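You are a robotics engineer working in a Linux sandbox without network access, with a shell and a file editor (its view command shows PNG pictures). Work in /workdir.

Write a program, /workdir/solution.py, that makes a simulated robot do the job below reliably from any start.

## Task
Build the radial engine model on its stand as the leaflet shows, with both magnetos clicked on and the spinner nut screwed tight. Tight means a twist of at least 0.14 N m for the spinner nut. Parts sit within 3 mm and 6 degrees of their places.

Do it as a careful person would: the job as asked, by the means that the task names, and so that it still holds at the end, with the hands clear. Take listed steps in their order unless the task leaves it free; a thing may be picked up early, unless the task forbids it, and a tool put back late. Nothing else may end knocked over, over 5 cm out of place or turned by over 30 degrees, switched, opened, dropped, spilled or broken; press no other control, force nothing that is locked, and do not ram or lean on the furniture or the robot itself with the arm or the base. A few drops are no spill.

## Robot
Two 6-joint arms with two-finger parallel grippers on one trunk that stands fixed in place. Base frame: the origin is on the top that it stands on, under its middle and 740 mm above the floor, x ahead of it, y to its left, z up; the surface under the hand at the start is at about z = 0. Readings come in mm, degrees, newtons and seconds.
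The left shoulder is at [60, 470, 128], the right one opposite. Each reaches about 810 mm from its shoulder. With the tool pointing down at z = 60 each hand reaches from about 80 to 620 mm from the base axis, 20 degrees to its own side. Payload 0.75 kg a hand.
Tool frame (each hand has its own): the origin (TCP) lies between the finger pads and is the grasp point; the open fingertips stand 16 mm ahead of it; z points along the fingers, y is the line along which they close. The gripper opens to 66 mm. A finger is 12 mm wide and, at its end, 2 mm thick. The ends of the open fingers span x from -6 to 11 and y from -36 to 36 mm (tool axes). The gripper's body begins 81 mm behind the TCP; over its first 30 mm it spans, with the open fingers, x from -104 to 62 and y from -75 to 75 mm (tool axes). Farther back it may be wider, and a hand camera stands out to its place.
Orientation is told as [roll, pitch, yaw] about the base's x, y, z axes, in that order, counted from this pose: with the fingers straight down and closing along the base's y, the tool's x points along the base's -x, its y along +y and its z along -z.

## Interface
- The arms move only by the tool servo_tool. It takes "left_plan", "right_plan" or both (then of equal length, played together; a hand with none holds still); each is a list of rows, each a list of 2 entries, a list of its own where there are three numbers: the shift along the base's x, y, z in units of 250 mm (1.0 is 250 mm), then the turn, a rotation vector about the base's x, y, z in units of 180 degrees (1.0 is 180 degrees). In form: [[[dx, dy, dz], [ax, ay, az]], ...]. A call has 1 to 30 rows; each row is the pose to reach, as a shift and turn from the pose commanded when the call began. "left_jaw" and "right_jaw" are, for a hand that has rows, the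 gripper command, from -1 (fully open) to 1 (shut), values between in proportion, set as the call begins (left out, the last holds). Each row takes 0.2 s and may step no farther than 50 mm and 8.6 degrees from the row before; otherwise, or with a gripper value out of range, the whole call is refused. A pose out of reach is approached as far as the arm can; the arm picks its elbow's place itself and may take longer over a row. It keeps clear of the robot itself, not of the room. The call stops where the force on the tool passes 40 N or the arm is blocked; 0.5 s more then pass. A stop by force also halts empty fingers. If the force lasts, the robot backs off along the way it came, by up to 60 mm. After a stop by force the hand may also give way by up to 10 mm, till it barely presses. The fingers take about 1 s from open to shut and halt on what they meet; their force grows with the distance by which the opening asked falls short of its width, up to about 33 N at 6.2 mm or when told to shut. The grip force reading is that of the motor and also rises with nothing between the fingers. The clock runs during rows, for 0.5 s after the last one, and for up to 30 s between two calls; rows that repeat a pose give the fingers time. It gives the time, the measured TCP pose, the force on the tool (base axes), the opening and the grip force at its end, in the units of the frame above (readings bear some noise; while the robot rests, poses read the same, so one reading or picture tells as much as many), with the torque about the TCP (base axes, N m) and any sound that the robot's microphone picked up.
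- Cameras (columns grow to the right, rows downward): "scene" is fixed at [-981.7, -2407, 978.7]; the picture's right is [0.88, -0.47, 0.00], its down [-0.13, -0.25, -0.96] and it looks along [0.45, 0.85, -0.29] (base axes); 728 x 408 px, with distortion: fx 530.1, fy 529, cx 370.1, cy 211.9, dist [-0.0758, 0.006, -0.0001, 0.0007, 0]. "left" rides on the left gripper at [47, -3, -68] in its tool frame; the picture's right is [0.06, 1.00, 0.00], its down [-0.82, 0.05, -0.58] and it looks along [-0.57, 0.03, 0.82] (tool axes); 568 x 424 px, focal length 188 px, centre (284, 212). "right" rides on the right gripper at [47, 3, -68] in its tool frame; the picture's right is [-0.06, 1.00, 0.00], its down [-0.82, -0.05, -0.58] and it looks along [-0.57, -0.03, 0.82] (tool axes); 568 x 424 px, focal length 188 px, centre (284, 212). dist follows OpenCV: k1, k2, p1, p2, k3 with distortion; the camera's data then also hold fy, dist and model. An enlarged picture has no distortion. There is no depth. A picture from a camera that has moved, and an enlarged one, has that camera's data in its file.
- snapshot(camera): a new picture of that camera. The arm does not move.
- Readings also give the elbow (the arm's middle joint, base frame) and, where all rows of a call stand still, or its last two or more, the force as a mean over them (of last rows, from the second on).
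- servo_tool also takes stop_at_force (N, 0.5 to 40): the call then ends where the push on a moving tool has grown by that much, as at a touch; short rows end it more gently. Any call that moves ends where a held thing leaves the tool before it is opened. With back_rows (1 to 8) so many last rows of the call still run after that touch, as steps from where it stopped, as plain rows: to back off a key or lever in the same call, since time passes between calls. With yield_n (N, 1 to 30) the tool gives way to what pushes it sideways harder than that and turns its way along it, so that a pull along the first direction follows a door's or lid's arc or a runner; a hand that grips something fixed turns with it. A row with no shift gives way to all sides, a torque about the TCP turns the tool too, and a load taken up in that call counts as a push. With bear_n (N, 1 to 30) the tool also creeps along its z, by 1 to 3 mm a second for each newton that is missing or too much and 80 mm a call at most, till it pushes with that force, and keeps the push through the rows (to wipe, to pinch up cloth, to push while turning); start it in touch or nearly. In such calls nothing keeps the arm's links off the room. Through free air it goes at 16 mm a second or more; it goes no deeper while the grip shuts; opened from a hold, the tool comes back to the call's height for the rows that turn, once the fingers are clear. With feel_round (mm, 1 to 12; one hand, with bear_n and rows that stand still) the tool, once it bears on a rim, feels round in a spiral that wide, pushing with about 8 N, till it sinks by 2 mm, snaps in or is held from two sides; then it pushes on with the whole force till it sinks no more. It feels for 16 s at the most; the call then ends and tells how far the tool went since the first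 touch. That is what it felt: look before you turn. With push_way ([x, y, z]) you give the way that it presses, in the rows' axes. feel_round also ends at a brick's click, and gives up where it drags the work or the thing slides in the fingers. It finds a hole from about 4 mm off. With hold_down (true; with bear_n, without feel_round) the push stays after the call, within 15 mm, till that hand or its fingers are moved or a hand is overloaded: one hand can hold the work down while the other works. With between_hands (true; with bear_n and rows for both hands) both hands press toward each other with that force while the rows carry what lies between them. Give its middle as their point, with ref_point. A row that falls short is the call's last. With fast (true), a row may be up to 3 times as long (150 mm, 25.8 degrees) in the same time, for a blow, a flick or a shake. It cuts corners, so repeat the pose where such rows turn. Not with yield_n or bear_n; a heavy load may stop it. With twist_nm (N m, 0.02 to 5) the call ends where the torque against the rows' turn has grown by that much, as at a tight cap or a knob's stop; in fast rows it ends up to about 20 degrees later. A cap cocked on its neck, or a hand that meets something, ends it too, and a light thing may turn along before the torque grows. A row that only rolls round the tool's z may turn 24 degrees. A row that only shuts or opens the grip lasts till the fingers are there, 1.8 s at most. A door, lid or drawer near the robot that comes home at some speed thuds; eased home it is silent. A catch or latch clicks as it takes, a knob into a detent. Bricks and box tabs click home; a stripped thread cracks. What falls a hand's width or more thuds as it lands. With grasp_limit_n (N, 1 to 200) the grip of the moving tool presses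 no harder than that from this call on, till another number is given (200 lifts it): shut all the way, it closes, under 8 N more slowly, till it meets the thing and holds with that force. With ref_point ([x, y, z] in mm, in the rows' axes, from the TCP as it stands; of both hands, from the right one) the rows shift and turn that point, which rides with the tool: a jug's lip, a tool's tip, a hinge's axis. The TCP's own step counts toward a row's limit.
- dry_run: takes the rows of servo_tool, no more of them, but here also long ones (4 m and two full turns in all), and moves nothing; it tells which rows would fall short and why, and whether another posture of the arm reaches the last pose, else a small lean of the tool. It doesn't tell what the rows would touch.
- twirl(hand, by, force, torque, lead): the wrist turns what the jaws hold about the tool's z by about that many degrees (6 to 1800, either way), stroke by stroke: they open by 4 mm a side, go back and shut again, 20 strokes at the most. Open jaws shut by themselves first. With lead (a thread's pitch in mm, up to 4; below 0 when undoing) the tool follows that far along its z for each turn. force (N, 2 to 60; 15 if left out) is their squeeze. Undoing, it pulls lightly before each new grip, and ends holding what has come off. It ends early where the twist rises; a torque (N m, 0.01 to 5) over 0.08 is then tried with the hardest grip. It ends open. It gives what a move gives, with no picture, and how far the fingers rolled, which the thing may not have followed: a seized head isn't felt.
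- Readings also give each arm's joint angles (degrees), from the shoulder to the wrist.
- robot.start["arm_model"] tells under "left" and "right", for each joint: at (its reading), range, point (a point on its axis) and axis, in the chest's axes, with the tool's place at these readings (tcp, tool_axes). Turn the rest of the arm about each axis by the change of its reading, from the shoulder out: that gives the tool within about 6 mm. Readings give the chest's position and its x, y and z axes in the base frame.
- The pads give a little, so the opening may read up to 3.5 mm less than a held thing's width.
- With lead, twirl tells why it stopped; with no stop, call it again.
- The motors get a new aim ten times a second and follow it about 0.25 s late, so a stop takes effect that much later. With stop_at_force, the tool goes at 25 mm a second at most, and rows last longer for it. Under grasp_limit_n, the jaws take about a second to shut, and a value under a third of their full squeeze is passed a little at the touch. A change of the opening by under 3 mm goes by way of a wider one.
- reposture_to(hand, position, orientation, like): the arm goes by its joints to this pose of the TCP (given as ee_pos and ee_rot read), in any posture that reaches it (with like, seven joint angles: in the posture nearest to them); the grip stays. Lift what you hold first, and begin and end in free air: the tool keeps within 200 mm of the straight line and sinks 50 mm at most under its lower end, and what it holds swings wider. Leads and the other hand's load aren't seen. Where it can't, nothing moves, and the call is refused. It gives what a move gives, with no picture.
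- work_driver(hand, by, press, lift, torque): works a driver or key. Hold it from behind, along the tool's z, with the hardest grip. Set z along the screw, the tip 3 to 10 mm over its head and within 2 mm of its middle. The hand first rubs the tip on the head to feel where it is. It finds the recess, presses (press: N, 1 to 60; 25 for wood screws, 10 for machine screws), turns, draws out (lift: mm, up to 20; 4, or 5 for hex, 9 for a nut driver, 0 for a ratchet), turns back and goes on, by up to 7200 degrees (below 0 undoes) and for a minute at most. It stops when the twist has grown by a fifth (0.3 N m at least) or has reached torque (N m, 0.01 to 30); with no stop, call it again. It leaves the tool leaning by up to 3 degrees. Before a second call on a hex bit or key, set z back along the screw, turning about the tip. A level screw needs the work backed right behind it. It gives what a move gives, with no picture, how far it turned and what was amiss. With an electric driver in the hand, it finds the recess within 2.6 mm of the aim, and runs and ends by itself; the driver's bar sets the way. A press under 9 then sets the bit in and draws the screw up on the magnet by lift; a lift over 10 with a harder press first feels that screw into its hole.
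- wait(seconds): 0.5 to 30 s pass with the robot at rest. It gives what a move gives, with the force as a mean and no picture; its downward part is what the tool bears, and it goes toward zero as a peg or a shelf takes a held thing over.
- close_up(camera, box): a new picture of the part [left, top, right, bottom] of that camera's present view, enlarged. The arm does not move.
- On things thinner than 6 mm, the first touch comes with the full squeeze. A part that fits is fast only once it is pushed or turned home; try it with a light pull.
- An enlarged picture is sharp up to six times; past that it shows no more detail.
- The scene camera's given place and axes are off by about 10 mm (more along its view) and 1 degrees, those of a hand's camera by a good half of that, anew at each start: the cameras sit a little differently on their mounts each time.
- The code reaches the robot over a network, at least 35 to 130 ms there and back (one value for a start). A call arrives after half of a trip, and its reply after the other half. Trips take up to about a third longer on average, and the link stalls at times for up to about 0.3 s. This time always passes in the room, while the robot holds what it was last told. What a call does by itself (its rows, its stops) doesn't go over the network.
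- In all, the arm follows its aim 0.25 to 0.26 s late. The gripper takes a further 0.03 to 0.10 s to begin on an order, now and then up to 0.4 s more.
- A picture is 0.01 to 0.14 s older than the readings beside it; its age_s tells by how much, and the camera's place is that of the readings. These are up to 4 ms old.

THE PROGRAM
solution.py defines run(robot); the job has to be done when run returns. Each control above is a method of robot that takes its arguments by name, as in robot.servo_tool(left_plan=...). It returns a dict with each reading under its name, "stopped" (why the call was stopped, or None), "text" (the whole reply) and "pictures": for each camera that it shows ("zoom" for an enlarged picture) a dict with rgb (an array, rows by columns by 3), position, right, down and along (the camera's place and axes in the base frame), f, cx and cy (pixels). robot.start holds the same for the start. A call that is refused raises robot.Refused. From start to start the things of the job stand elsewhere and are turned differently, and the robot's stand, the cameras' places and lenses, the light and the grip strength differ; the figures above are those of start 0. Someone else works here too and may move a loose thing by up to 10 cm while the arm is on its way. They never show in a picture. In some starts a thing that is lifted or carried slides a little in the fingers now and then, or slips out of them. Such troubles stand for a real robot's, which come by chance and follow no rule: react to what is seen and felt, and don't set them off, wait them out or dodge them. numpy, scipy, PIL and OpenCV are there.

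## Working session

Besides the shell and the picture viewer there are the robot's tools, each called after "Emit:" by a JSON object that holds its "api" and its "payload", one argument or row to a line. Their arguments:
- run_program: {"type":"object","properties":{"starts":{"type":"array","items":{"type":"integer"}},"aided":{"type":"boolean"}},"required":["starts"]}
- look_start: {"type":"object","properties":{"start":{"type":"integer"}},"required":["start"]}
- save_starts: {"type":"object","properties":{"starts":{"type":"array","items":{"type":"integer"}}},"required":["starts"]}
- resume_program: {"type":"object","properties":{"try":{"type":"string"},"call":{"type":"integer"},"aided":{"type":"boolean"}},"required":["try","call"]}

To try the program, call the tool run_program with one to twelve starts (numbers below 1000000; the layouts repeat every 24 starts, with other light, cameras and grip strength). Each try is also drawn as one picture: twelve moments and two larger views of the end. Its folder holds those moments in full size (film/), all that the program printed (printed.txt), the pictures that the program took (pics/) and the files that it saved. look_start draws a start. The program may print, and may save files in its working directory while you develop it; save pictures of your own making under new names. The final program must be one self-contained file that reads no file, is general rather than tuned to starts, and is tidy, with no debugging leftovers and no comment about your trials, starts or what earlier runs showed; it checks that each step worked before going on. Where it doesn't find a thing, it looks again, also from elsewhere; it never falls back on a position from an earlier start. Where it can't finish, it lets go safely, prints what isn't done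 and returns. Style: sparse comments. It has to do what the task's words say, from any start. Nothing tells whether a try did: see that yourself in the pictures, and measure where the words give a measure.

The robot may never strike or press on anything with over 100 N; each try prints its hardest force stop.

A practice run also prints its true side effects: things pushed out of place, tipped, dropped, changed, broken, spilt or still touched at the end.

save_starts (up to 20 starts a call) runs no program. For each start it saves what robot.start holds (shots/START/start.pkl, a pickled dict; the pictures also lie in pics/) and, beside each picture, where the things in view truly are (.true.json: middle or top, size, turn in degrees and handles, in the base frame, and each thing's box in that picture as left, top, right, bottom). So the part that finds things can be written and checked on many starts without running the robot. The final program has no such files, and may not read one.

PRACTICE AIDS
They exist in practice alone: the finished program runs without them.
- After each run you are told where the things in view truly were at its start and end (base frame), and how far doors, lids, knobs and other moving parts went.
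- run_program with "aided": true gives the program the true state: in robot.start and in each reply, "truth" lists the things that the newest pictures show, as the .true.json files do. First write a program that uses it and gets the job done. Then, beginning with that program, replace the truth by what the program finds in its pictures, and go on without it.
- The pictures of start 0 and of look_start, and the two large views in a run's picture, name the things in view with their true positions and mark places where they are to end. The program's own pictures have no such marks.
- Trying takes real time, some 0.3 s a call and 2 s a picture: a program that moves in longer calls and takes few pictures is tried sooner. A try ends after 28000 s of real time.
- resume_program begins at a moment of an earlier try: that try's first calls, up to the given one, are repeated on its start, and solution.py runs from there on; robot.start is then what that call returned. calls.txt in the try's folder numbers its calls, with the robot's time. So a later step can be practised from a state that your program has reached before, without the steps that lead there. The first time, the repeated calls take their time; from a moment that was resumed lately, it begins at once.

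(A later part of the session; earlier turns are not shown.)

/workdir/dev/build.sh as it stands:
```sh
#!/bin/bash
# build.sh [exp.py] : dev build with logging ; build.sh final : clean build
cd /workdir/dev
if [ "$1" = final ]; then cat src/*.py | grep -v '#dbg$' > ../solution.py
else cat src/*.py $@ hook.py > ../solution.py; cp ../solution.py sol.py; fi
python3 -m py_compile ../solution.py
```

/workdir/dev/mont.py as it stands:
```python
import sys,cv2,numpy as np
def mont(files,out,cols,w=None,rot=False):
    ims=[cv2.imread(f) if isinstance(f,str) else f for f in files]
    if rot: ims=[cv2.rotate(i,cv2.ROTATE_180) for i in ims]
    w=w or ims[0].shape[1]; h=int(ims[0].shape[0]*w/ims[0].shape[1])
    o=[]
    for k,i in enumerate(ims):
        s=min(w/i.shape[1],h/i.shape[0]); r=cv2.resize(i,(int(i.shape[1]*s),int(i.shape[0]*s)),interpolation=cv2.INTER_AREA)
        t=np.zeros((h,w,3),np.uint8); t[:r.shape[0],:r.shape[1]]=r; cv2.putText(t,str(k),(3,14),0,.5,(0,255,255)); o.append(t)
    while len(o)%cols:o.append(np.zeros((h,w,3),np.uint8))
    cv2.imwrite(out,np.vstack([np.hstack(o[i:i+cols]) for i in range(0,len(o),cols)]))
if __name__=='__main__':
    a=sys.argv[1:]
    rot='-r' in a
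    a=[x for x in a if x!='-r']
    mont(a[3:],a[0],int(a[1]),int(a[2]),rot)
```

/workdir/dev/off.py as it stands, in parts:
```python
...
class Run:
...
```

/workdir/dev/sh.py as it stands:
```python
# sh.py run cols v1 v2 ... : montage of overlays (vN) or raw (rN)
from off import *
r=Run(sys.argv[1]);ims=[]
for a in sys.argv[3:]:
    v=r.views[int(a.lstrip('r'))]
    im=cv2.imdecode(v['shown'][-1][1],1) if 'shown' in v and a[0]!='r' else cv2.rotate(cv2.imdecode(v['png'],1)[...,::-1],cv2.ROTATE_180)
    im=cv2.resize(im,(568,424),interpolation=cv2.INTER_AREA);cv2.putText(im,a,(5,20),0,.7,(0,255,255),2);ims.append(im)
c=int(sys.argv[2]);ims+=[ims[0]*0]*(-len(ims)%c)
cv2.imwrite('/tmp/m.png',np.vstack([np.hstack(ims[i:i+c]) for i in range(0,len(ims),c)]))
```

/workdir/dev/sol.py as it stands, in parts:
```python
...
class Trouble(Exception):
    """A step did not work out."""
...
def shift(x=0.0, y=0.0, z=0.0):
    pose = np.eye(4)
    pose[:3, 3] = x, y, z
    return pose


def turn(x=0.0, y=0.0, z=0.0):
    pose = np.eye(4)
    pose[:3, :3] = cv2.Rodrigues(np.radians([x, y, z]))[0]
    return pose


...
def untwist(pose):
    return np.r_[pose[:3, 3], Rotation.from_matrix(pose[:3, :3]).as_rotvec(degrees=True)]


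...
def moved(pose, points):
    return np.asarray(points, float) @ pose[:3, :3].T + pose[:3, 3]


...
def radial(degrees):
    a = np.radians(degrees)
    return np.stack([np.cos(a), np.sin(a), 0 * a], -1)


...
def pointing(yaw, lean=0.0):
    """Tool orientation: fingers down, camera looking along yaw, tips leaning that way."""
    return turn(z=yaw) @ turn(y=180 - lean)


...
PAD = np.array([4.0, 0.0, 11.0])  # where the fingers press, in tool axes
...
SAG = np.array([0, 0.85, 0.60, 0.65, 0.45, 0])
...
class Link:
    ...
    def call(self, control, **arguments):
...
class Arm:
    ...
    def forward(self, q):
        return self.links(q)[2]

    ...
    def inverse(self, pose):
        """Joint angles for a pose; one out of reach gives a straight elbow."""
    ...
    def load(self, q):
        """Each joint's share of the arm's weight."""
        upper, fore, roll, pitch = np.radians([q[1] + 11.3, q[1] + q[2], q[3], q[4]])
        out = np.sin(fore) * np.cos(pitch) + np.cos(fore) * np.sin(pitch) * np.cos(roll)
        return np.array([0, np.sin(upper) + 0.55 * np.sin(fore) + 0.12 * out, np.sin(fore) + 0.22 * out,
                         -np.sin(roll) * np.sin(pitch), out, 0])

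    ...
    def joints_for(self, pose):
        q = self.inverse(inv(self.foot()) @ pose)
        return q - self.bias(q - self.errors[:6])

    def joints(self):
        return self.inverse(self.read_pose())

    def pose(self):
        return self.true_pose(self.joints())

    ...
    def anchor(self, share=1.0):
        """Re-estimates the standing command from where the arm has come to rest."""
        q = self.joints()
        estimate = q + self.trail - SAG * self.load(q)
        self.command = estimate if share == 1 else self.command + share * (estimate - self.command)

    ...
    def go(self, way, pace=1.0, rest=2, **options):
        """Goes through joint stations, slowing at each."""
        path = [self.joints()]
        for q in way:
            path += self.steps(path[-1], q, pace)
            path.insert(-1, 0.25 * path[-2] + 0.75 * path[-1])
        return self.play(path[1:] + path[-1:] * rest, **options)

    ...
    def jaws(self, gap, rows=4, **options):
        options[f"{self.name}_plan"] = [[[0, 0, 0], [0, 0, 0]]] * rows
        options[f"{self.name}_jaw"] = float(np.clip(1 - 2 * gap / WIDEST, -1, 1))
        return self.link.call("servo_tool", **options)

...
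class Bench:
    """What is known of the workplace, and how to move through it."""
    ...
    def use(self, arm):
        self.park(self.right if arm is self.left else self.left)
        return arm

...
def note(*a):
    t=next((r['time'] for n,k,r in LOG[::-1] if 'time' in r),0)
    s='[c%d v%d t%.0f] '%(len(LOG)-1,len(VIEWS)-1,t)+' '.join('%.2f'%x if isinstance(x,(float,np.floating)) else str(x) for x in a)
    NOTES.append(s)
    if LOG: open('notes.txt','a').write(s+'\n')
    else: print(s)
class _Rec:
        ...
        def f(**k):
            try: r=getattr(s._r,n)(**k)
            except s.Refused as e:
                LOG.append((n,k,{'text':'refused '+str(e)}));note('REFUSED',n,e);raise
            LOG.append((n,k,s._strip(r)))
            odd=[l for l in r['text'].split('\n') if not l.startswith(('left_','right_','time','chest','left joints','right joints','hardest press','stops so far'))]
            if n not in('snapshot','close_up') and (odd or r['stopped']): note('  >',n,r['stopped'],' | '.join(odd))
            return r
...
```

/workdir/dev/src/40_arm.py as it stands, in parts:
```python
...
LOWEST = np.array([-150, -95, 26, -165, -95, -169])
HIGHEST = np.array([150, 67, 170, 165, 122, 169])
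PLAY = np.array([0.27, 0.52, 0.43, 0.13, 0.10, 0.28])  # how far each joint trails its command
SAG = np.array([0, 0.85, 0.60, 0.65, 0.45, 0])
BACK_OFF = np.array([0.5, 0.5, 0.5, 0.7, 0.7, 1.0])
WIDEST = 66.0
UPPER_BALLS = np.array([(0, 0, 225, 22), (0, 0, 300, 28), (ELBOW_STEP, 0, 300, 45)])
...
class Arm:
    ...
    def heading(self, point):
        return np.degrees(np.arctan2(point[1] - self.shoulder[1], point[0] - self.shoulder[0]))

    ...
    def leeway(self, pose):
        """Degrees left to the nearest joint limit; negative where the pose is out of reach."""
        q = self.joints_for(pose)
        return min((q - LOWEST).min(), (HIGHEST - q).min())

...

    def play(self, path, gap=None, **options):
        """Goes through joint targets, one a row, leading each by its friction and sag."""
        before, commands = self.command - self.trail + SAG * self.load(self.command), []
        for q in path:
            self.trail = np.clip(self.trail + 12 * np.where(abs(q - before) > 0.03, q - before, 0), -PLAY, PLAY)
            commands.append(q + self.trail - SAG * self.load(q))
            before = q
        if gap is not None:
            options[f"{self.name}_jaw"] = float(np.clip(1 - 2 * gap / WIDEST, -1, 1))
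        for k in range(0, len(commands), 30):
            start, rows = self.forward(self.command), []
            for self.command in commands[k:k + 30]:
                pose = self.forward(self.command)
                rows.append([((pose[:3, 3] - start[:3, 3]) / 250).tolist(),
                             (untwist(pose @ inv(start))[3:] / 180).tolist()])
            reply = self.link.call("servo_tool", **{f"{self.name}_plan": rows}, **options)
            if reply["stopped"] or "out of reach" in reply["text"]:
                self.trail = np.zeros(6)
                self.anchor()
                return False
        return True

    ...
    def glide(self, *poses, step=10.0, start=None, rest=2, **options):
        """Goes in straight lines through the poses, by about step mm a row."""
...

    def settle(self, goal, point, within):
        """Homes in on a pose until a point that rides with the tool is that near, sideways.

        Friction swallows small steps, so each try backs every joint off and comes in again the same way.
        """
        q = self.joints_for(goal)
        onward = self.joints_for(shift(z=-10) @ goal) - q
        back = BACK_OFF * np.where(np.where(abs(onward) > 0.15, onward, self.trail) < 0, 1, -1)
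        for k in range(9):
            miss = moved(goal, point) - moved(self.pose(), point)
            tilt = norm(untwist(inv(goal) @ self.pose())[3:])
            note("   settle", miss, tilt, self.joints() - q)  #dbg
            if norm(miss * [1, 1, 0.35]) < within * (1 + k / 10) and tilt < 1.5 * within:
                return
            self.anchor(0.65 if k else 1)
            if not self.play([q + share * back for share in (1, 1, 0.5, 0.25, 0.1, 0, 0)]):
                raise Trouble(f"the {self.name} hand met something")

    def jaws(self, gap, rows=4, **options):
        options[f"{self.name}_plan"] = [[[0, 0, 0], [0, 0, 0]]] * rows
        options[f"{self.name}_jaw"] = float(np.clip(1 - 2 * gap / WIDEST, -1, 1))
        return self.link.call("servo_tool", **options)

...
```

View /tmp/m.png

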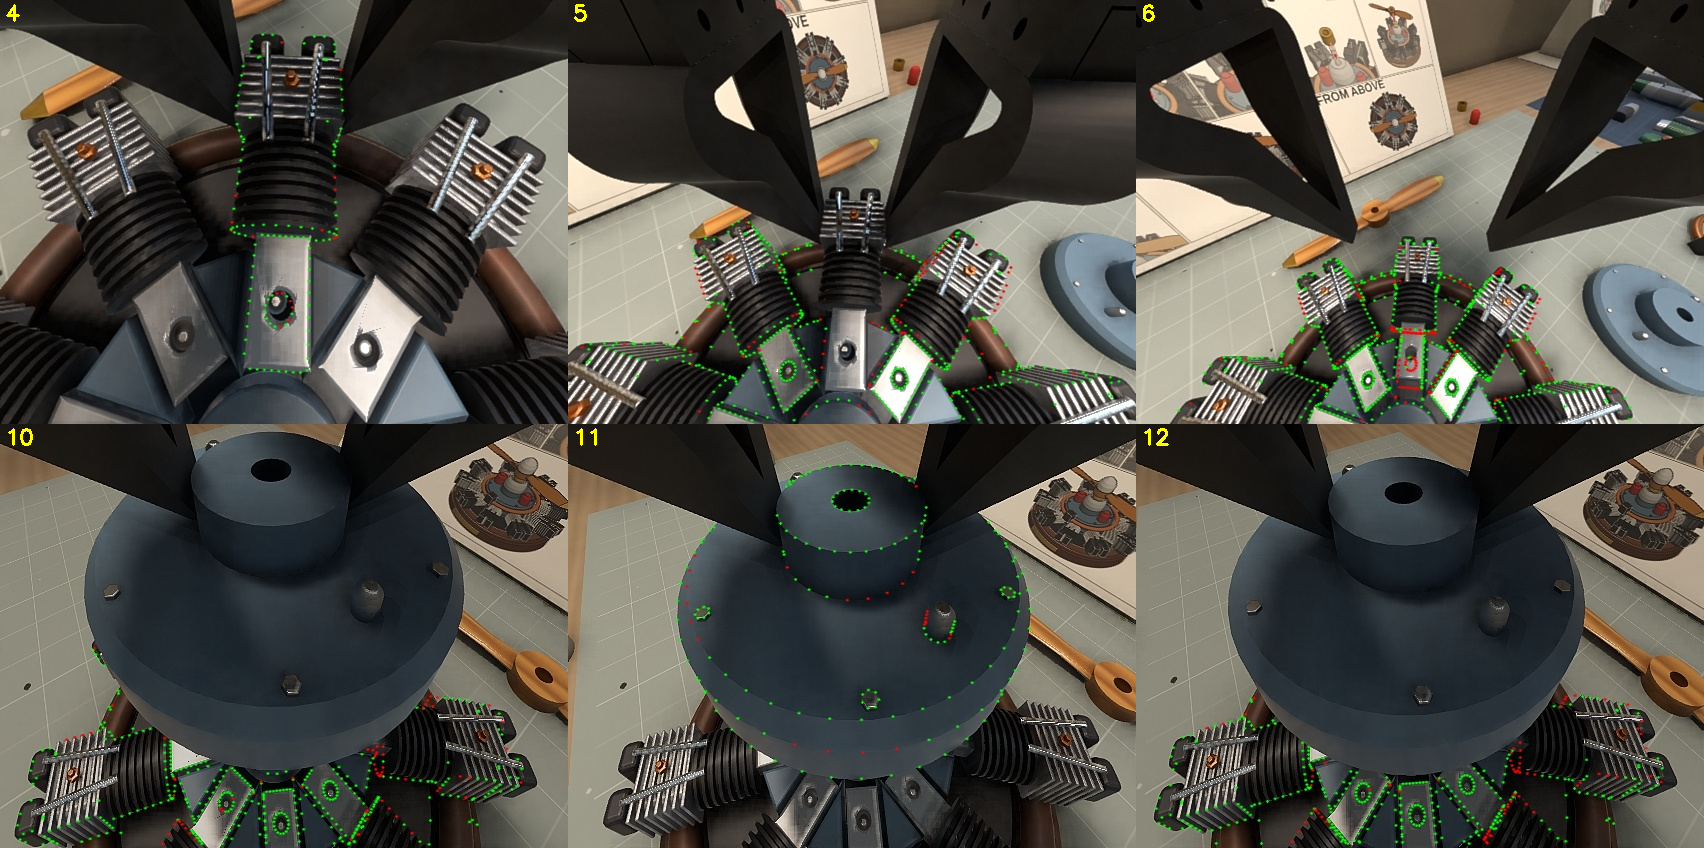

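```bash
cd /workdir/dev; cat > t2.py <<'E'
from off import *
r=Run('012');r2=Run('014')
log=r.log[:375]+r2.log[1:]
print(r.log[0][2]['text'][:900])
def series(name,C0):
    a=r.arms[name];C=C0.copy();out=[]
    for i,(n,k,rep) in enumerate(log):
        if n=='twirl':break
        if n=='servo_tool' and name+'_plan' in k:
            rows=[]
            for d,w in k[name+'_plan']:
                P=turn(*np.array(w)*180)@C;P[:3,3]=C[:3,3]+np.array(d)*250;rows.append(a.inverse(P))
            C=P;r.link.now=rep;out.append((i,np.array(rows),a.joints()))
    return out
for name in('left','right'):
    a=r.arms[name];r.link.now=log[0][2];q=a.joints();print(name,q,untwist(a.forward(q-SAG*a.load(q))@turn(y=180)))
    s=series(name,a.forward(q-SAG*a.load(q)))
    for i,rows,q in s:
        if (name=='left' and (388<i<401 or 335<i<346 or 537<i<550)) or (name=='right' and 418<i<455):
            print(i,len(rows),rows[-1].round(1),'c-q',rows[-1]-q,'last',(rows[-1]-rows[max(-len(rows),-7)]).round(1))
E
python3 t2.py
```

```text
time: 0.0
left_ee_pos: [326.0, 134.8, 218.7]
left_ee_rot: [1.0, 0.8, -0.3]
left_force: [-1.0, -0.4, -0.5]
left_wrist_torque: [0.03, -0.02, 0.02]
left_finger_gap: 65.8
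left_gripper_force: 0.1
left_joint angles: [51.6, 14.5, 0.0, 72.7, 0.1, 94.1, 51.2]
left_elbow: [141.5, 365.5, 402.8]
right_ee_pos: [352.7, -223.0, 219.2]
right_ee_rot: [-0.7, 0.9, 0.3]
right_force: [1.2, 0.4, 0.4]
right_wrist_torque: [-0.03, -0.02, 0.01]
right_finger_gap: 66.1
right_gripper_force: 0.1
right_joint angles: [40.1, 5.4, 0.0, 85.1, 0.1, 90.8, 39.8]
right_elbow: [126.5, -411.8, 421.2]
chest position: [0.1, -0.1, 128.0]
chest axes: [[1.0, 0.0004, 0.0], [-0.0004, 1.0, 0.0], [0.0, 0.0, 1.0]]
left [51.57 14.5  72.67 -0.   94.11 51.26] [326.29 134.44 228.03  -0.11  -0.09  -0.31]
336 5 [68.3 28.7 77.5 -2.5 72.1 88.1] c-q [ 0.3  -0.69  0.4  -0.25 -0.58  0.32] last [ 0.3  0.8  2.4 -0.9 -3.5  0.4]
339 7 [68.2 28.6 77.7 -2.3 72.2 88. ] c-q [ 0.48 -0.71  0.2  -0.59 -0.32  0.59] last [ 1.   1.6  1.3 -1.  -0.9  1.6]
340 7 [68.3 28.6 77.5 -2.6 72.4 88.2] c-q [ 0.35 -0.59 -0.03 -0.4  -0.16  0.4 ] last [ 1.   1.6  1.3 -1.  -0.9  1.6]
341 7 [68.2 28.6 77.3 -2.5 72.6 88.1] c-q [ 0.38 -0.64 -0.   -0.45 -0.31  0.55] last [ 1.   1.5  1.4 -1.  -0.9  1.6]
342 7 [68.2 28.6 77.3 -2.5 72.5 88.2] c-q [ 0.33 -0.7   0.19 -0.48 -0.24  0.49] last [ 1.   1.5  1.4 -1.  -0.9  1.6]
343 7 [68.2 28.6 77.4 -2.6 72.6 88.2] c-q [ 0.35 -0.69  0.04 -0.49 -0.31  0.5 ] last [ 1.   1.5  1.4 -1.  -0.9  1.6]
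344 7 [68.2 28.6 77.3 -2.6 72.5 88.2] c-q [ 0.32 -0.58 -0.08 -0.41 -0.09  0.35] last [ 1.   1.5  1.4 -1.  -0.9  1.6]
345 8 [68.2 29.8 79.2 -2.6 69.4 88.2] c-q [ 0.3  -0.32  0.26 -0.41 -0.59  0.32] last [-0.   0.9  1.2 -0.  -2.1  0.1]
391 7 [56.9 49.9 35.6 -2.2 91.8 16.1] c-q [ 0.33 -2.5   0.06 -0.18 -0.55  0.3 ] last [ 0.5 -0.5  0.5 -0.7 -0.7  1.6]
392 7 [56.9 49.8 36.  -2.2 91.3 16.2] c-q [ 0.29 -2.41  0.16 -0.13 -0.65  0.31] last [ 1.  -1.5  1.3 -1.  -0.9  1.6]
393 7 [56.9 49.8 36.2 -2.2 91.1 16.2] c-q [ 0.24 -2.51  0.26 -0.05 -0.49  0.6 ] last [ 1.  -1.5  1.3 -1.  -0.9  1.6]
394 7 [56.9 49.7 36.3 -2.1 91.1 16.4] c-q [ 0.35 -2.56  0.95 -0.32 -1.05  0.66] last [ 1.  -1.5  1.3 -1.  -0.9  1.6]
395 7 [56.9 49.7 36.8 -2.3 90.7 16.6] c-q [ 0.33 -2.48  0.11 -0.16 -0.22  0.16] last [ 1.  -1.5  0.4 -1.  -0.9  1.6]
396 7 [56.9 49.7 36.4 -2.2 91.1 16.3] c-q [ 0.27 -2.41  0.01 -0.2  -0.06  0.52] last [ 1.  -1.5  1.3 -1.  -0.9  1.6]
397 7 [56.9 49.7 36.3 -2.3 91.4 16.4] c-q [ 0.33 -2.42 -0.08 -0.29 -0.14  0.76] last [ 1.  -1.5  1.3 -1.  -0.9  1.6]
398 7 [56.9 49.8 36.1 -2.3 91.4 16.6] c-q [ 0.37 -2.16 -0.2  -0.19 -0.53  0.39] last [ 1.  -1.5  1.3 -1.  -0.9  1.6]
399 7 [57.  49.9 36.  -2.3 91.2 16.4] c-q [ 0.35 -2.47  0.98 -0.2  -1.05  0.68] last [ 1.  -1.5  1.3 -1.  -0.9  1.6]
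400 8 [57.  50.3 39.9 -2.3 87.3 16.5] c-q [ 0.29 -1.16  0.22 -0.07 -0.32  0.52] last [-0.   0.5  2.5  0.  -2.5  0. ]
539 7 [58.7 26.9 60.9 -0.8 89.2 -1.5] c-q [-0.26 -2.32  0.4   0.11 -0.59  0.38] last [-1.  -1.5  1.3  1.  -0.9  1.6]
540 7 [58.6 26.7 61.2 -0.8 89.  -1.5] c-q [-0.34 -2.26  0.29  0.31 -0.38  0.21] last [-1.  -1.5  1.3  1.  -0.9  1.6]
541 7 [58.5 26.7 61.2 -0.6 89.1 -1.5] c-q [-0.35 -2.05 -0.08  0.46 -0.45  0.37] last [-1.  -1.5  1.3  1.  -0.9  1.6]
542 7 [58.5 26.8 61.  -0.5 89.  -1.5] c-q [-0.38 -2.18  0.42  0.49 -0.46  0.26] last [-1.  -1.5  1.3  1.  -0.9  1.6]
543 7 [58.5 26.8 61.2 -0.4 89.  -1.5] c-q [-0.09 -2.09 -0.07  0.06 -0.09  0.62] last [-1.  -1.5  1.3  1.  -0.9  1.6]
544 7 [58.6 26.8 61.  -0.7 89.3 -1.3] c-q [-0.21 -1.99 -0.29  0.1  -0.02  0.34] last [-1.  -1.5  1.3  1.  -0.9  1.6]
545 7 [58.6 26.9 60.7 -0.7 89.4 -1.4] c-q [-0.35 -1.88  0.07  0.34 -0.19  0.31] last [-1.  -1.5  1.3  1.  -0.9  1.6]
546 7 [58.5 27.  60.9 -0.6 89.3 -1.5] c-q [-0.27 -1.85 -0.02  0.38 -0.23  0.43] last [-1.  -1.5  1.3  1.  -0.9  1.6]
547 7 [58.5 27.1 60.9 -0.5 89.3 -1.4] c-q [-0.35 -2.02  0.08  0.46 -0.37  0.49] last [-1.  -1.5  1.4  1.  -0.9  1.6]
548 7 [58.5 27.1 63.7 -0.5 86.5 -1.4] c-q [-0.32 -1.93  0.14  0.46 -0.43  0.36] last [-0.   0.1  2.2  0.  -2.2 -0. ]
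549 9 [58.5 28.6 67.2 -0.5 82.5 -1.5] c-q [-0.27 -0.69  0.37  0.26 -0.56  0.35] last [-0.   0.3  2.   0.  -2.2 -0. ]
right [40.14  5.29 85.16  0.04 90.69 39.83] [ 353.36 -222.44  227.05    0.13   -0.1     0.31]
421 7 [62.5 32.  51.3  1.4 75.8  4.5] c-q [ 0.27 -2.19 -0.36 -0.05 -0.22 -0.44] last [ 1.  -1.5  1.4  1.  -0.9 -1.6]
422 7 [62.6 31.6 51.5  1.3 75.6  4.4] c-q [ 0.2  -1.93 -0.85  0.49  0.13 -0.49] last [ 1.  -1.5  1.3  1.  -0.9 -1.6]
423 7 [62.6 31.6 51.3  1.6 75.7  4.3] c-q [ 0.4  -1.93 -0.31  0.07 -0.3  -0.28] last [ 1.  -1.5  1.3  1.  -0.9 -1.6]
424 7 [62.7 31.6 51.6  1.5 75.5  4.4] c-q [ 0.3  -2.04 -0.17  0.15 -0.4  -0.36] last [ 1.  -1.5  1.3  1.  -0.9 -1.6]
425 7 [62.7 31.4 54.9  1.5 72.4  4.5] c-q [ 0.29 -1.38  0.29  0.19 -0.72 -0.22] last [-0.  -0.2  2.6 -0.  -2.4  0.1]
426 4 [62.7 31.4 54.9  1.5 72.4  4.5] c-q [ 0.28 -1.33  0.08 -0.02 -0.54 -0.17] last [0. 0. 0. 0. 0. 0.]
427 3 [62.8 31.9 51.8  1.6 74.6  4.3] c-q [ 0.23 -0.7  -1.54  0.26  0.14 -0.33] last [ 0.   1.1 -1.2  0.   1.1 -0. ]
428 8 [ 63.   44.6  11.2   1.3 102.4   3.7] c-q [ 0.29 -0.54 -1.07 -0.   -0.11 -0.26] last [  0.   11.7 -33.1  -0.   21.5  -0.5]
429 4 [ 63.   44.6  11.2   1.3 102.4   3.7] c-q [ 0.28  0.52 -3.24  0.11  1.09 -0.21] last [0. 0. 0. 0. 0. 0.]
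431 17 [ 47.2  11.3 104.8   3.5  83.8   3.8] c-q [-0.42 -1.35 -0.37  0.18  0.16  0.06] last [-3.2 -6.7 19.5  0.4 -3.7  0. ]
433 3 [ 47.2  11.2 104.1   3.1  83.7   4.5] c-q [-0.35 -1.24 -1.05  0.02  0.09  0.14] last [0. 0. 0. 0. 0. 0.]
434 7 [ 47.3  13.7 111.1   3.1  75.9   3.9] c-q [-0.21 -0.2  -0.31  0.    0.25 -0.5 ] last [ 0.1  1.3  5.   0.1 -6.3 -1. ]
435 7 [ 47.5  13.8 111.    3.2  76.    3.3] c-q [-0.34 -0.42 -0.16 -0.17  0.14 -0.28] last [-1.   1.5  1.4 -1.  -0.9 -1.6]
436 7 [ 47.4  13.7 111.1   3.   75.9   3.5] c-q [-0.32 -0.37 -0.22  0.18  0.29 -0.43] last [-1.   1.5  1.4 -1.  -0.9 -1.6]
437 6 [ 47.4  15.7 112.3   3.6  72.9   3.3] c-q [-0.33 -0.53 -0.06  0.24  0.1  -0.04] last [-0.   1.5  0.8  0.2 -2.3 -0.1]
438 5 [ 47.4  15.7 112.3   3.6  72.9   3.3] c-q [-0.28 -0.55 -0.18  0.11  0.24 -0.05] last [0. 0. 0. 0. 0. 0.]
439 8 [ 47.7  11.2 103.9   3.3  84.    4. ] c-q [-0.03 -1.58 -1.07  0.05  0.21  0.23] last [-0.  -1.5 -6.4 -0.   7.8  0.1]
441 27 [  74.9   41.6   35.8  -18.1   97.5 -106.3] c-q [ 0.19 -0.46 -1.32 -0.03  0.2  -0.4 ] last [  3.7   5.8  -9.7  -3.    0.3 -15.1]
444 11 [ 74.6  39.2  56.8 -17.8  80.  -99.8] c-q [ 0.07 -0.81 -0.84  0.03  0.49  0.13] last [-0.1  1.1  6.9 -0.3 -6.9  2.3]
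447 7 [  74.4   39.2   55.8  -17.5   80.7 -100.1] c-q [ 0.33 -0.45 -0.88 -0.12  0.55  0.08] last [ 1.   1.5  1.5 -1.  -1.   1.6]
448 7 [  74.6   39.4   55.8  -17.6   80.8 -100.1] c-q [ 0.38 -0.24 -1.07 -0.3   0.75  0.27] last [ 1.   1.5  1.4 -1.  -0.9  1.6]
449 7 [  74.7   39.6   55.7  -17.8   80.9 -100. ] c-q [ 0.19 -0.38 -1.25 -0.05  0.3   0.11] last [ 1.   1.5  1.4 -1.  -0.9  1.6]
450 7 [  74.6   39.6   55.5  -17.7   80.6 -100.1] c-q [ 0.31 -0.37 -1.34 -0.2   0.79  0.03] last [ 1.   1.5  1.4 -1.  -0.9  1.6]
451 7 [  74.6   39.6   55.4  -17.7   80.9 -100.1] c-q [ 0.4  -0.4  -0.84 -0.28  0.4   0.18] last [ 1.   1.5  1.4 -1.  -0.9  1.6]
452 7 [  74.7   39.6   55.7  -17.8   80.7 -100.1] c-q [ 0.32 -0.28 -0.82 -0.24  0.34  0.14] last [ 1.   1.5  1.4 -1.  -0.9  1.6]
453 7 [  74.7   39.7   55.8  -17.8   80.6 -100.1] c-q [ 0.42 -0.18 -1.03 -0.35  0.61  0.09] last [ 1.   1.5  1.4 -1.  -0.9  1.6]
454 8 [ 74.6  40.3  58.4 -18.   77.6 -99. ] c-q [ 0.22 -0.12 -0.62 -0.03  0.39  0.01] last [-0.   0.4  1.6 -0.2 -2.   0.7]
```

```bash
cd /workdir/dev; cat > e1.py <<'E'

def run(robot):
    b=Bench(robot);a=b.left
    q=a.joints_for(shift(330,100,200)@pointing(-55,10));a.go([q]);a.anchor()
    def raw(cs,**o):
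        st=a.forward(a.command);rows=[]
        for a.command in cs:
            p=a.forward(a.command);rows.append([((p[:3,3]-st[:3,3])/250).tolist(),(untwist(p@inv(st))[3:]/180).tolist()])
        b.link.call('servo_tool',left_plan=rows,**o)
    c=a.command.copy();d=np.array([1,-1,1,-1,-1,1.]);q0=a.joints()
    def out(t): note(t,(a.joints()-q0)*d)
    for k in range(3): raw([c]*3);out('still')
    for name,sh in(('fast',(1.5,1.5,.5,.25,.1,0,0)),('mid',(1.5,1.5,*np.linspace(.8,0,9))),('slow',(1.5,1.5,*np.linspace(.8,0,27)))):
        o=[]
        for k in range(8): raw([c-d*s for s in sh]);o.append((a.joints()-q0)*d)
        note(name,np.mean(o,0),np.std(o,0))
    o=[]
    for k in range(8): raw([c+d*s*(-1)**i for i,s in enumerate(np.linspace(1.2,0,14))]);o.append((a.joints()-q0)*d)
    note('dither',np.mean(o,0),np.std(o,0))
    o=[]
    for k in range(8): raw([c+d*s*(-1)**(i//2) for i,s in enumerate(np.linspace(1.0,0,28))]);o.append((a.joints()-q0)*d)
    note('dither2',np.mean(o,0),np.std(o,0))
    raw([c-d*1.5]*3);out('back')
    for s in np.arange(-1.2,.5,.07): raw([c+d*s]);out('%.2f'%s)
E
./build.sh e1.py
```

```text
(no output)
```

Emit:
{"api": "run_program", "payload": {
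  "starts": [4]
}}

```text
start 4: the program ran to its end; ended at 193 s after 70 calls; force stops 0; side effects: none; picture: runs/015_start4/film.png
truly, at the start (base frame, mm): engine stand middle [342.0, 28.0, 69.0], turned -89.0 degrees; exhaust ring middle [415.0, -224.0, 6.0], turned -93.0 degrees; engine cylinder middle [121.0, 105.0, 15.0], turned -20.0 degrees; engine cylinder middle [241.0, 381.0, 15.0], turned -71.0 degrees; engine cylinder middle [253.0, 282.0, 15.0], turned 145.0 degrees; engine cylinder middle [258.0, 192.0, 15.0], turned -167.0 degrees; engine cylinder middle [184.0, -3.0, 15.0], turned -90.0 degrees; engine cylinder middle [103.0, 250.0, 15.0], turned -105.0 degrees; engine cylinder middle [394.0, 152.0, 15.0], turned 6.0 degrees; engine cylinder middle [343.0, 270.0, 15.0], turned 73.0 degrees; engine cylinder middle [504.0, 375.0, 15.0], turned -85.0 degrees; front crankcase middle [260.0, -129.0, 15.0], turned -103.0 degrees; ignition ring middle [217.0, -279.0, 10.0], turned -44.0 degrees; brass spacer middle [599.0, -256.0, 6.0], turned -110.0 degrees; wooden propeller middle [471.0, -8.0, 7.0], turned -89.0 degrees; magneto middle [343.0, -346.0, 11.0], turned 16.0 degrees
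truly, at the end (base frame, mm): engine stand middle [342.0, 28.0, 69.0], turned -89.0 degrees; exhaust ring middle [415.0, -224.0, 6.0], turned -93.0 degrees; engine cylinder middle [121.0, 105.0, 15.0], turned -20.0 degrees; engine cylinder middle [241.0, 381.0, 15.0], turned -71.0 degrees; engine cylinder middle [253.0, 282.0, 15.0], turned 145.0 degrees; engine cylinder middle [258.0, 192.0, 15.0], turned -167.0 degrees; engine cylinder middle [184.0, -3.0, 15.0], turned -90.0 degrees; engine cylinder middle [103.0, 250.0, 15.0], turned -105.0 degrees; engine cylinder middle [394.0, 152.0, 15.0], turned 6.0 degrees; engine cylinder middle [343.0, 270.0, 15.0], turned 73.0 degrees; engine cylinder middle [504.0, 375.0, 15.0], turned -85.0 degrees; front crankcase middle [260.0, -129.0, 15.0], turned -103.0 degrees; ignition ring middle [217.0, -279.0, 10.0], turned -44.0 degrees; brass spacer middle [599.0, -256.0, 6.0], turned -110.0 degrees; wooden propeller middle [471.0, -8.0, 7.0], turned -89.0 degrees; magneto middle [343.0, -346.0, 11.0], turned 16.0 degrees
```

```bash
cd /workdir/runs; cat 015*/notes.txt | cut -d']' -f2- 
```

```text
 still [0.   0.03 0.04 0.   0.01 0.  ]
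 still [0.02 0.05 0.07 0.   0.02 0.03]
 still [0.03 0.08 0.11 0.   0.03 0.03]
 fast [-0.    0.09  0.15 -0.17  0.27 -0.6 ] [0.07 0.07 0.11 0.12 0.16 0.11]
 mid [-0.08  0.12  0.23 -0.31  0.36 -0.65] [0.1  0.04 0.09 0.14 0.11 0.11]
 slow [-0.01  0.13  0.21 -0.2   0.34 -0.67] [0.05 0.1  0.18 0.11 0.19 0.06]
 dither [ 0.24  0.87  0.76 -0.11  0.54 -0.36] [0.03 0.04 0.07 0.07 0.14 0.12]
 dither2 [ 0.3   0.77  0.67 -0.06  0.33 -0.26] [0.07 0.05 0.08 0.09 0.11 0.14]
 back [-0.94 -0.09 -0.28 -1.27 -0.93 -1.27]
 -1.20 [-0.93 -0.08 -0.31 -1.27 -0.98 -1.25]
 -1.13 [-0.93 -0.11 -0.37 -1.27 -1.01 -1.26]
 -1.06 [-0.96 -0.07 -0.33 -1.32 -0.71 -1.5 ]
 -0.99 [-0.89 -0.05 -0.31 -0.91 -0.69 -1.45]
 -0.92 [-0.89 -0.05 -0.31 -0.91 -0.69 -1.45]
 -0.85 [-0.85 -0.06 -0.34 -0.91 -0.71 -1.41]
 -0.78 [-0.81 -0.07 -0.34 -0.91 -0.49 -1.38]
 -0.71 [-0.81 -0.07 -0.34 -0.91 -0.49 -1.38]
 -0.64 [-0.67 -0.05 -0.26 -0.89 -0.44 -1.24]
 -0.57 [-0.66 -0.04 -0.24 -0.89 -0.44 -1.23]
 -0.50 [-0.66 -0.04 -0.24 -0.89 -0.44 -1.23]
 -0.43 [-0.51 -0.09  0.04 -0.58  0.21 -1.12]
 -0.36 [-0.48 -0.06  0.1  -0.56  0.24 -0.99]
 -0.29 [-0.41 -0.02  0.13 -0.57  0.24 -1.02]
 -0.22 [-0.4  -0.01  0.15 -0.56  0.24 -1.  ]
 -0.15 [-0.27  0.    0.19 -0.54  0.27 -0.87]
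 -0.08 [-0.17  0.26  0.61 -0.35  0.74 -0.83]
 -0.01 [-0.    0.27  0.6  -0.22  0.72 -0.64]
 0.06 [ 0.01  0.28  0.6  -0.21  0.71 -0.63]
 0.13 [ 0.02  0.3   0.6  -0.21  0.7  -0.62]
 0.20 [ 0.03  0.31  0.6  -0.21  0.68 -0.61]
 0.27 [ 0.51  0.34  0.64  0.47  0.71 -0.08]
 0.34 [ 0.49  0.35  0.63  0.47  0.7  -0.1 ]
 0.41 [ 0.5   0.36  0.63  0.47  0.68 -0.09]
 0.48 [ 0.51  0.39  0.61  0.47  0.53 -0.09]
 real s 81.81 cpu 0.75
```

```bash
cd /workdir/dev; cat > e1.py <<'E'

def run(robot):
    b=Bench(robot);a=b.left
    G=shift(330,60,150)@pointing(-55,10)
    q=a.joints_for(G);a.go([q]);a.anchor()
    def raw(cs,**o):
        st=a.forward(a.command);rows=[]
        for a.command in cs:
            p=a.forward(a.command);rows.append([((p[:3,3]-st[:3,3])/250).tolist(),(untwist(p@inv(st))[3:]/180).tolist()])
        b.link.call('servo_tool',left_plan=rows,**o)
    c=a.command.copy();d=np.array([1,1,1,-1,-1,1.]);dz=a.joints_for(shift(z=1)@G)-q
    def test(name,f,n=14):
        o=[]
        for k in range(n): f();o.append(untwist(inv(G)@a.pose()))
        note(name,np.mean(o,0),np.std(o,0))
    dith=lambda c,A=1.2,n=14:[c+d*s*(-1)**i for i,s in enumerate(np.linspace(A,0,n))]
    down=lambda h,n:[c+dz*s for s in np.linspace(h,0,n)]
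    test('fast',lambda:raw([c-d*s for s in(1.5,1.5,.5,.25,.1,0,0)]))
    test('fast_sf',lambda:raw([c-d*s for s in(1.5,1.5,.5,.25,.1,0,0)],stop_at_force=35))
    test('dither',lambda:raw(dith(c)))
    test('down',lambda:raw([c+dz*25]*2+down(25,9)))
    test('downslow',lambda:raw([c+dz*25]*2+down(25,25)))
    test('down+rest',lambda:raw([c+dz*25]*2+down(25,9)+[c]*10))
    test('down_sf',lambda:raw([c+dz*25]*2+down(25,9),stop_at_force=35))
    test('dither+down',lambda:raw([c+dz*10]+dith(c+dz*10,1,10)+down(10,5)))
    def two(): raw([c+dz*25]*2+down(25,9));a.jaws(66,rows=3)
    test('down,still',two)
E
./build.sh e1.py
```

```text
(no output)
```

Emit:
{"api": "run_program", "payload": {
  "starts": [4]
}}

```text
start 4: the program ran to its end; ended at 470 s after 141 calls; force stops 0; side effects: none; picture: runs/016_start4/film.png
truly, at the start (base frame, mm): engine stand middle [342.0, 28.0, 69.0], turned -89.0 degrees; exhaust ring middle [415.0, -224.0, 6.0], turned -93.0 degrees; engine cylinder middle [121.0, 105.0, 15.0], turned -20.0 degrees; engine cylinder middle [241.0, 381.0, 15.0], turned -71.0 degrees; engine cylinder middle [253.0, 282.0, 15.0], turned 145.0 degrees; engine cylinder middle [258.0, 192.0, 15.0], turned -167.0 degrees; engine cylinder middle [184.0, -3.0, 15.0], turned -90.0 degrees; engine cylinder middle [103.0, 250.0, 15.0], turned -105.0 degrees; engine cylinder middle [394.0, 152.0, 15.0], turned 6.0 degrees; engine cylinder middle [343.0, 270.0, 15.0], turned 73.0 degrees; engine cylinder middle [504.0, 375.0, 15.0], turned -85.0 degrees; front crankcase middle [260.0, -129.0, 15.0], turned -103.0 degrees; ignition ring middle [217.0, -279.0, 10.0], turned -44.0 degrees; brass spacer middle [599.0, -256.0, 6.0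], turned -110.0 degrees; wooden propeller middle [471.0, -8.0, 7.0], turned -89.0 degrees; magneto middle [343.0, -346.0, 11.0], turned 16.0 degrees
truly, at the end (base frame, mm): engine stand middle [314.0, 40.0, 69.0], turned -89.0 degrees; exhaust ring middle [415.0, -224.0, 6.0], turned -93.0 degrees; engine cylinder middle [121.0, 105.0, 15.0], turned -20.0 degrees; engine cylinder middle [241.0, 381.0, 15.0], turned -71.0 degrees; engine cylinder middle [253.0, 282.0, 15.0], turned 145.0 degrees; engine cylinder middle [258.0, 192.0, 15.0], turned -167.0 degrees; engine cylinder middle [184.0, -3.0, 15.0], turned -90.0 degrees; engine cylinder middle [103.0, 250.0, 15.0], turned -105.0 degrees; engine cylinder middle [394.0, 152.0, 15.0], turned 6.0 degrees; engine cylinder middle [343.0, 270.0, 15.0], turned 73.0 degrees; engine cylinder middle [504.0, 375.0, 15.0], turned -85.0 degrees; front crankcase middle [260.0, -129.0, 15.0], turned -103.0 degrees; ignition ring middle [217.0, -279.0, 10.0], turned -44.0 degrees; brass spacer middle [599.0, -256.0, 6.0], turned -110.0 degrees; wooden propeller middle [471.0, -8.0, 7.0], turned -89.0 degrees; magneto middle [343.0, -346.0, 11.0], turned 16.0 degrees
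```

```bash
cd /workdir/runs; cat 016*/notes.txt | cut -d']' -f2- 
```

```text
 fast [ 0.16  1.2   0.21 -0.11  0.05  0.43] [0.78 1.9  1.66 0.09 0.19 0.17]
 fast_sf [-0.04  0.41  0.7  -0.13 -0.04  0.4 ] [0.55 1.07 1.08 0.09 0.17 0.09]
 dither [ 3.4  -2.04  8.63 -0.16  1.15  0.74] [0.8  0.36 0.52 0.1  0.22 0.06]
 down [ 0.46 -2.11  4.02 -0.1   0.49  0.61] [0.33 0.13 0.88 0.01 0.14 0.05]
 downslow [ 0.08 -2.04  1.89 -0.18  0.21  0.59] [0.34 0.12 0.75 0.04 0.08 0.  ]
 down+rest [ 0.32 -1.92  2.45 -0.19  0.28  0.61] [0.42 0.13 0.57 0.01 0.06 0.03]
 down_sf [-0.07 -2.05  1.85 -0.19  0.19  0.61] [0.34 0.1  0.72 0.01 0.07 0.03]
 dither+down [ 0.22 -2.24  2.32 -0.14  0.27  0.77] [0.42 0.41 0.94 0.07 0.07 0.05]
 down,still [ 0.34 -1.95  2.72 -0.12  0.29  0.71] [0.33 0.11 0.43 0.05 0.06 0.04]
 real s 243.42 cpu 1.00
```

```bash
cd /workdir/dev; python3 - <<'E'
p='src/40_arm.py';s=open(p).read()
s=s.replace("BACK_OFF = np.array([0.5, 0.5, 0.5, 0.7, 0.7, 1.0])\n","SIDEWAYS = np.array([1, 0, 0, 1, 0, 1])\nSHAKE = np.linspace(0.75, 0.12, 10) * (-1) ** np.arange(10)\n")
s=s.replace('''    def play(self, path, gap=None, **options):''','''    def play(self, path, gap=None, shake=(), **options):''')
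s=s.replace('''        for q in path:
            self.trail = np.clip(self.trail + 12 * np.where(abs(q - before) > 0.03, q - before, 0), -PLAY, PLAY)
            commands.append(q + self.trail - SAG * self.load(q))
''','''        for q, jolt in itertools.zip_longest(np.clip(path, LOWEST - 3, HIGHEST + 3), shake, fillvalue=0):
            self.trail = np.clip(self.trail + 12 * np.where(abs(q - before) > 0.03, q - before, 0), -PLAY, PLAY)
            self.trail *= 1 - SIDEWAYS * bool(jolt)
            commands.append(q + self.trail - SAG * self.load(q) + SIDEWAYS * jolt)
''')
a=s.index("    def settle(");b=s.index("    def jaws(")
s=s[:a]+'''    def settle(self, goal, point, within):
        """Comes down to a pose, again and again, until a point that rides with the tool is that near, sideways.

        Friction holds the joints that swing the hand sideways wherever they stop; a fading shake centres them.
        """
        for k in range(9):
            miss = moved(goal, point) - moved(self.pose(), point)
            out, aside, up = moved(turn(z=-self.heading(goal[:3, 3])), miss) / (within * (1 + k / 8))
            tilt = norm(untwist(inv(goal) @ self.pose())[3:])
            note("   settle", np.array([out, aside, up]) * (within * (1 + k / 8)), tilt, self.joints() - self.joints_for(goal))  #dbg
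            if k:
                self.anchor(max(1 / k, 0.5))
                if abs(aside) < 1 and abs(out) < 2 and abs(up) < 8 and tilt < 2.5 * within:
                    return
            shake = SHAKE if not k or abs(aside) > 0.8 or tilt > 2 * within else ()
            heights = np.r_[np.linspace(max(-miss[2], 6), 12, len(shake) or 3), np.linspace(12, 0, 6), 0]
            if not self.play([self.joints_for(shift(z=z) @ goal) for z in heights], shake=shake):
                raise Trouble(f"the {self.name} hand met something")

'''+s[b:]
open(p,'w').write(s)
E
cat > e1.py <<'E'

def run(robot):
    b=Bench(robot);g=np.random.default_rng(0)
    for a in b.arms:
      b.use(a)
      for k in range(7):
        while True:
            h=a.side*g.uniform(0,25);G=shift(*(a.shoulder+g.uniform(300,560)*radial(h))[:2],90)@pointing(h+g.uniform(-100,100),g.uniform(-10,20))
            if a.leeway(shift(z=40)@G)>3:break
        a.go([a.joints_for(shift(z=40)@G)]);a.anchor(.5)
        a.settle(G,PAD,.35)
        a.glide(shift(z=-7)@G,step=2.5,start=G)
        note('   END',moved(turn(z=-h),moved(shift(z=-7)@G,PAD)-moved(a.pose(),PAD)))
E
./build.sh e1.py
```

```text
(no output)
```

Emit:
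{"api": "run_program", "payload": {
  "starts": [4]
}}

```text
start 4: the program ran to its end; ended at 217 s after 64 calls; force stops 0; side effects: none; picture: runs/017_start4/film.png
truly, at the start (base frame, mm): engine stand middle [342.0, 28.0, 69.0], turned -89.0 degrees; exhaust ring middle [415.0, -224.0, 6.0], turned -93.0 degrees; engine cylinder middle [121.0, 105.0, 15.0], turned -20.0 degrees; engine cylinder middle [241.0, 381.0, 15.0], turned -71.0 degrees; engine cylinder middle [253.0, 282.0, 15.0], turned 145.0 degrees; engine cylinder middle [258.0, 192.0, 15.0], turned -167.0 degrees; engine cylinder middle [184.0, -3.0, 15.0], turned -90.0 degrees; engine cylinder middle [103.0, 250.0, 15.0], turned -105.0 degrees; engine cylinder middle [394.0, 152.0, 15.0], turned 6.0 degrees; engine cylinder middle [343.0, 270.0, 15.0], turned 73.0 degrees; engine cylinder middle [504.0, 375.0, 15.0], turned -85.0 degrees; front crankcase middle [260.0, -129.0, 15.0], turned -103.0 degrees; ignition ring middle [217.0, -279.0, 10.0], turned -44.0 degrees; brass spacer middle [599.0, -256.0, 6.0], turned -110.0 degrees; wooden propeller middle [471.0, -8.0, 7.0], turned -89.0 degrees; magneto middle [343.0, -346.0, 11.0], turned 16.0 degrees
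truly, at the end (base frame, mm): engine stand middle [342.0, 28.0, 69.0], turned -89.0 degrees; exhaust ring middle [415.0, -224.0, 6.0], turned -93.0 degrees; engine cylinder middle [121.0, 105.0, 15.0], turned -20.0 degrees; engine cylinder middle [241.0, 381.0, 15.0], turned -71.0 degrees; engine cylinder middle [253.0, 282.0, 15.0], turned 145.0 degrees; engine cylinder middle [258.0, 192.0, 15.0], turned -167.0 degrees; engine cylinder middle [184.0, -3.0, 15.0], turned -90.0 degrees; engine cylinder middle [103.0, 250.0, 15.0], turned -105.0 degrees; engine cylinder middle [394.0, 152.0, 15.0], turned 6.0 degrees; engine cylinder middle [343.0, 270.0, 15.0], turned 73.0 degrees; engine cylinder middle [504.0, 375.0, 15.0], turned -85.0 degrees; front crankcase middle [260.0, -129.0, 15.0], turned -103.0 degrees; ignition ring middle [217.0, -279.0, 10.0], turned -44.0 degrees; brass spacer middle [599.0, -256.0, 6.0], turned -110.0 degrees; wooden propeller middle [471.0, -8.0, 7.0], turned -89.0 degrees; magneto middle [343.0, -346.0, 11.0], turned 16.0 degrees
```

```bash
cd /workdir/runs; cat 017*/notes.txt | cut -d']' -f2 | tr -s ' ' | tr '\n' ' ' | sed 's/settle//g; s/\(END \[[^[]*\)/\1\n/g'
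```

```text
  [ -0.46 -0.96 -38.13   [-0.82 0.25 -0.2    [0.72 0.04 0.21  END [ 0.73 -0.35 0.62   
[ 0.74 1.34 -40.5    [-0. 0.06 -0.6   END [-0.22 -0.55 -0.09   
[ 0.68 -0.23 -40.72   [ 0.3 -0.71 6.27   [-0.18 1.4 -1.79   [ 0.42 0.5 -0.51   [-0.56 0.47 -3.39  END [0.58 0.32 0.89   
[ -0.1 -0.49 -41.58   [-0.01 -0.34 -0.8   END [0.23 0.38 0.31   
[ 0.85 -0.02 -40.7    [-0.23 0.27 -0.69  END [-0.14 -0.56 0.59   
[ -0.52 -1.02 -39.3    [-0.16 -1.02 0.7    [-0.55 1.39 -0.4    [-0.09 0.92 -0.61   [ 0.41 0.01 -0.   END [ 0.22 -0.08 0.49   
[ 0.53 -0.46 -39.4    [-0.78 0.31 -1.2   END [ 0.18 -0.52 0.1    
[ 0.37 0.92 -39.11   [-0.49 -0.32 -1.39  END [-0.44 -0.05 0.9    
[ -0.37 1.13 -39.71   [-0.44 0.35 0.2   END [ 0.63 -0.36 0.1    
[ 0.97 0.76 -39.49   [ 0.23 -1.17 0.89   [-0.13 -0.81 0.4    [-0.23 -0.83 -0.89   [-0.12 0.44 -0.21  END [ 0.08 0.4 -1.01   
[ -0.45 2.16 -38.9    [ 0.44 -1.07 0.31   [-0.29 1.11 -0.51   [0.08 0.38 0.11  END [ 0.67 0.23 -0.22   
[ -0.03 0.6 -40.7    [-0.33 -0.85 -0.81   [-0. -0.03 0.5   END [-0.15 -0.52 -0.1    
[ 0.81 0.38 -34.91   [-0.62 1.11 -3.6    [-0.39 -0.89 0.61   [-0.59 -0.16 1.01  END [ 0.39 -0.31 -0.08   
[ 0.94 0.21 -38.43   [ 0.32 -0.96 -0.2    [0.01 0.62 1.79   [-0.23 0.6 -0.    [-0.03 0.59 -0.1    [-0.08 -1.14 -0.2    [-0.2 -0.11 -0.2   END [0.37 0.87 0.42  real s 100.18 cpu 1.00 
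```

```bash
cd /workdir/runs; for d in $(grep -l dry_run */calls.txt | xargs -n1 dirname); do echo $d; python3 - <<E
import pickle,collections,re
l=pickle.load(open('$d/log.pkl','rb'))[0]
c=collections.OrderedDict()
for n,k,r in l:
    if n=='dry_run': c.setdefault(re.sub(r'-?[\d.]+','#',r['text']),[]).append(r)
for k,v in c.items(): print(len(v),list(v[0]),v[0]['text'][:500])
E
done; cd ../dev; python3 sh.py 014 3 25 26 32 33 r61 62; python3 - <<'E'
import pickle,glob
l=pickle.load(open(glob.glob('/workdir/runs/014*')[0]+'/log.pkl','rb'))[0]
print(l[251][2]['text'][-700:]);print([k for k in l[251][2] if not k.startswith(('left','right'))],[k for k in l[106][2] if not k.startswith(('left','right'))]);print(l[250][2]['left_joint angles'],l[251][2]['left_joint angles'],l[251][2]['left_finger_gap'])
E
```

```text
009_start5
4 ['stopped', 'text', 'every row is in reach', 'pictures'] every row is in reach
4 ['stopped', 'text', 'left hand would fall short', 'pictures'] left hand would fall short: row 1 (row 1: the arm would meet the robot's body; short by 45.0 mm and 9.0 degrees; no clear posture reaches the last pose from here; it does with the tool turned by [13.0, 8.0, 0.0] degrees about the base axes)
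2 ['stopped', 'text', 'left hand would fall short', 'pictures'] left hand would fall short: row 1 (row 1: the arm would meet the robot's body; short by 87.0 mm and 16.0 degrees; no clear posture reaches the last pose from here)
1 ['stopped', 'text', 'left hand would fall short', 'pictures'] left hand would fall short: row 1 (row 1: the arm would meet the robot's body; short by 74.0 mm and 23.0 degrees; another posture of the arm reaches the last pose)

left_force: [-0.6, 1.0, 1.4]
left_mean force: [0.29, -0.15, 1.53]
left_wrist_torque: [-0.04, -0.06, 0.07]
left_finger_gap: 65.6
left_gripper_force: 0.1
left_joint angles: [59.4, 27.0, 0.0, 65.7, -2.2, 84.9, -175.1]
left_elbow: [154.7, 308.8, 369.8]
right_ee_pos: [303.5, -446.8, 257.5]
right_ee_rot: [2.7, 1.0, 2.8]
right_force: [0.5, -0.3, -1.0]
right_mean force: [0.09, 0.03, -0.1]
right_wrist_torque: [-0.03, -0.02, 0.02]
right_finger_gap: 65.6
right_gripper_force: 0.1
right_joint angles: [3.2, -20.8, 0.0, 105.6, 2.7, 96.2, 0.7]
right_elbow: [8.3, -471.2, 429.3]
chest position: [0.1, -0.1, 128.0]
chest axes: [[1.0, 0.0, 0.0], [0.0, 1.0, 0.0], [0.0, 0.0, 1.0]]
fingers rolled: 291.0
strokes: 5
['stopped', 'text', 'time', 'chest position', 'chest axes', 'fingers rolled', 'strokes', 'pictures'] ['stopped', 'text', 'time', 'chest position', 'chest axes', 'heard', 'pictures']
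[59.1, 26.5, 0.0, 66.2, -1.5, 84.2, -1.3] [59.4, 27.0, 0.0, 65.7, -2.2, 84.9, -175.1] 65.6
```

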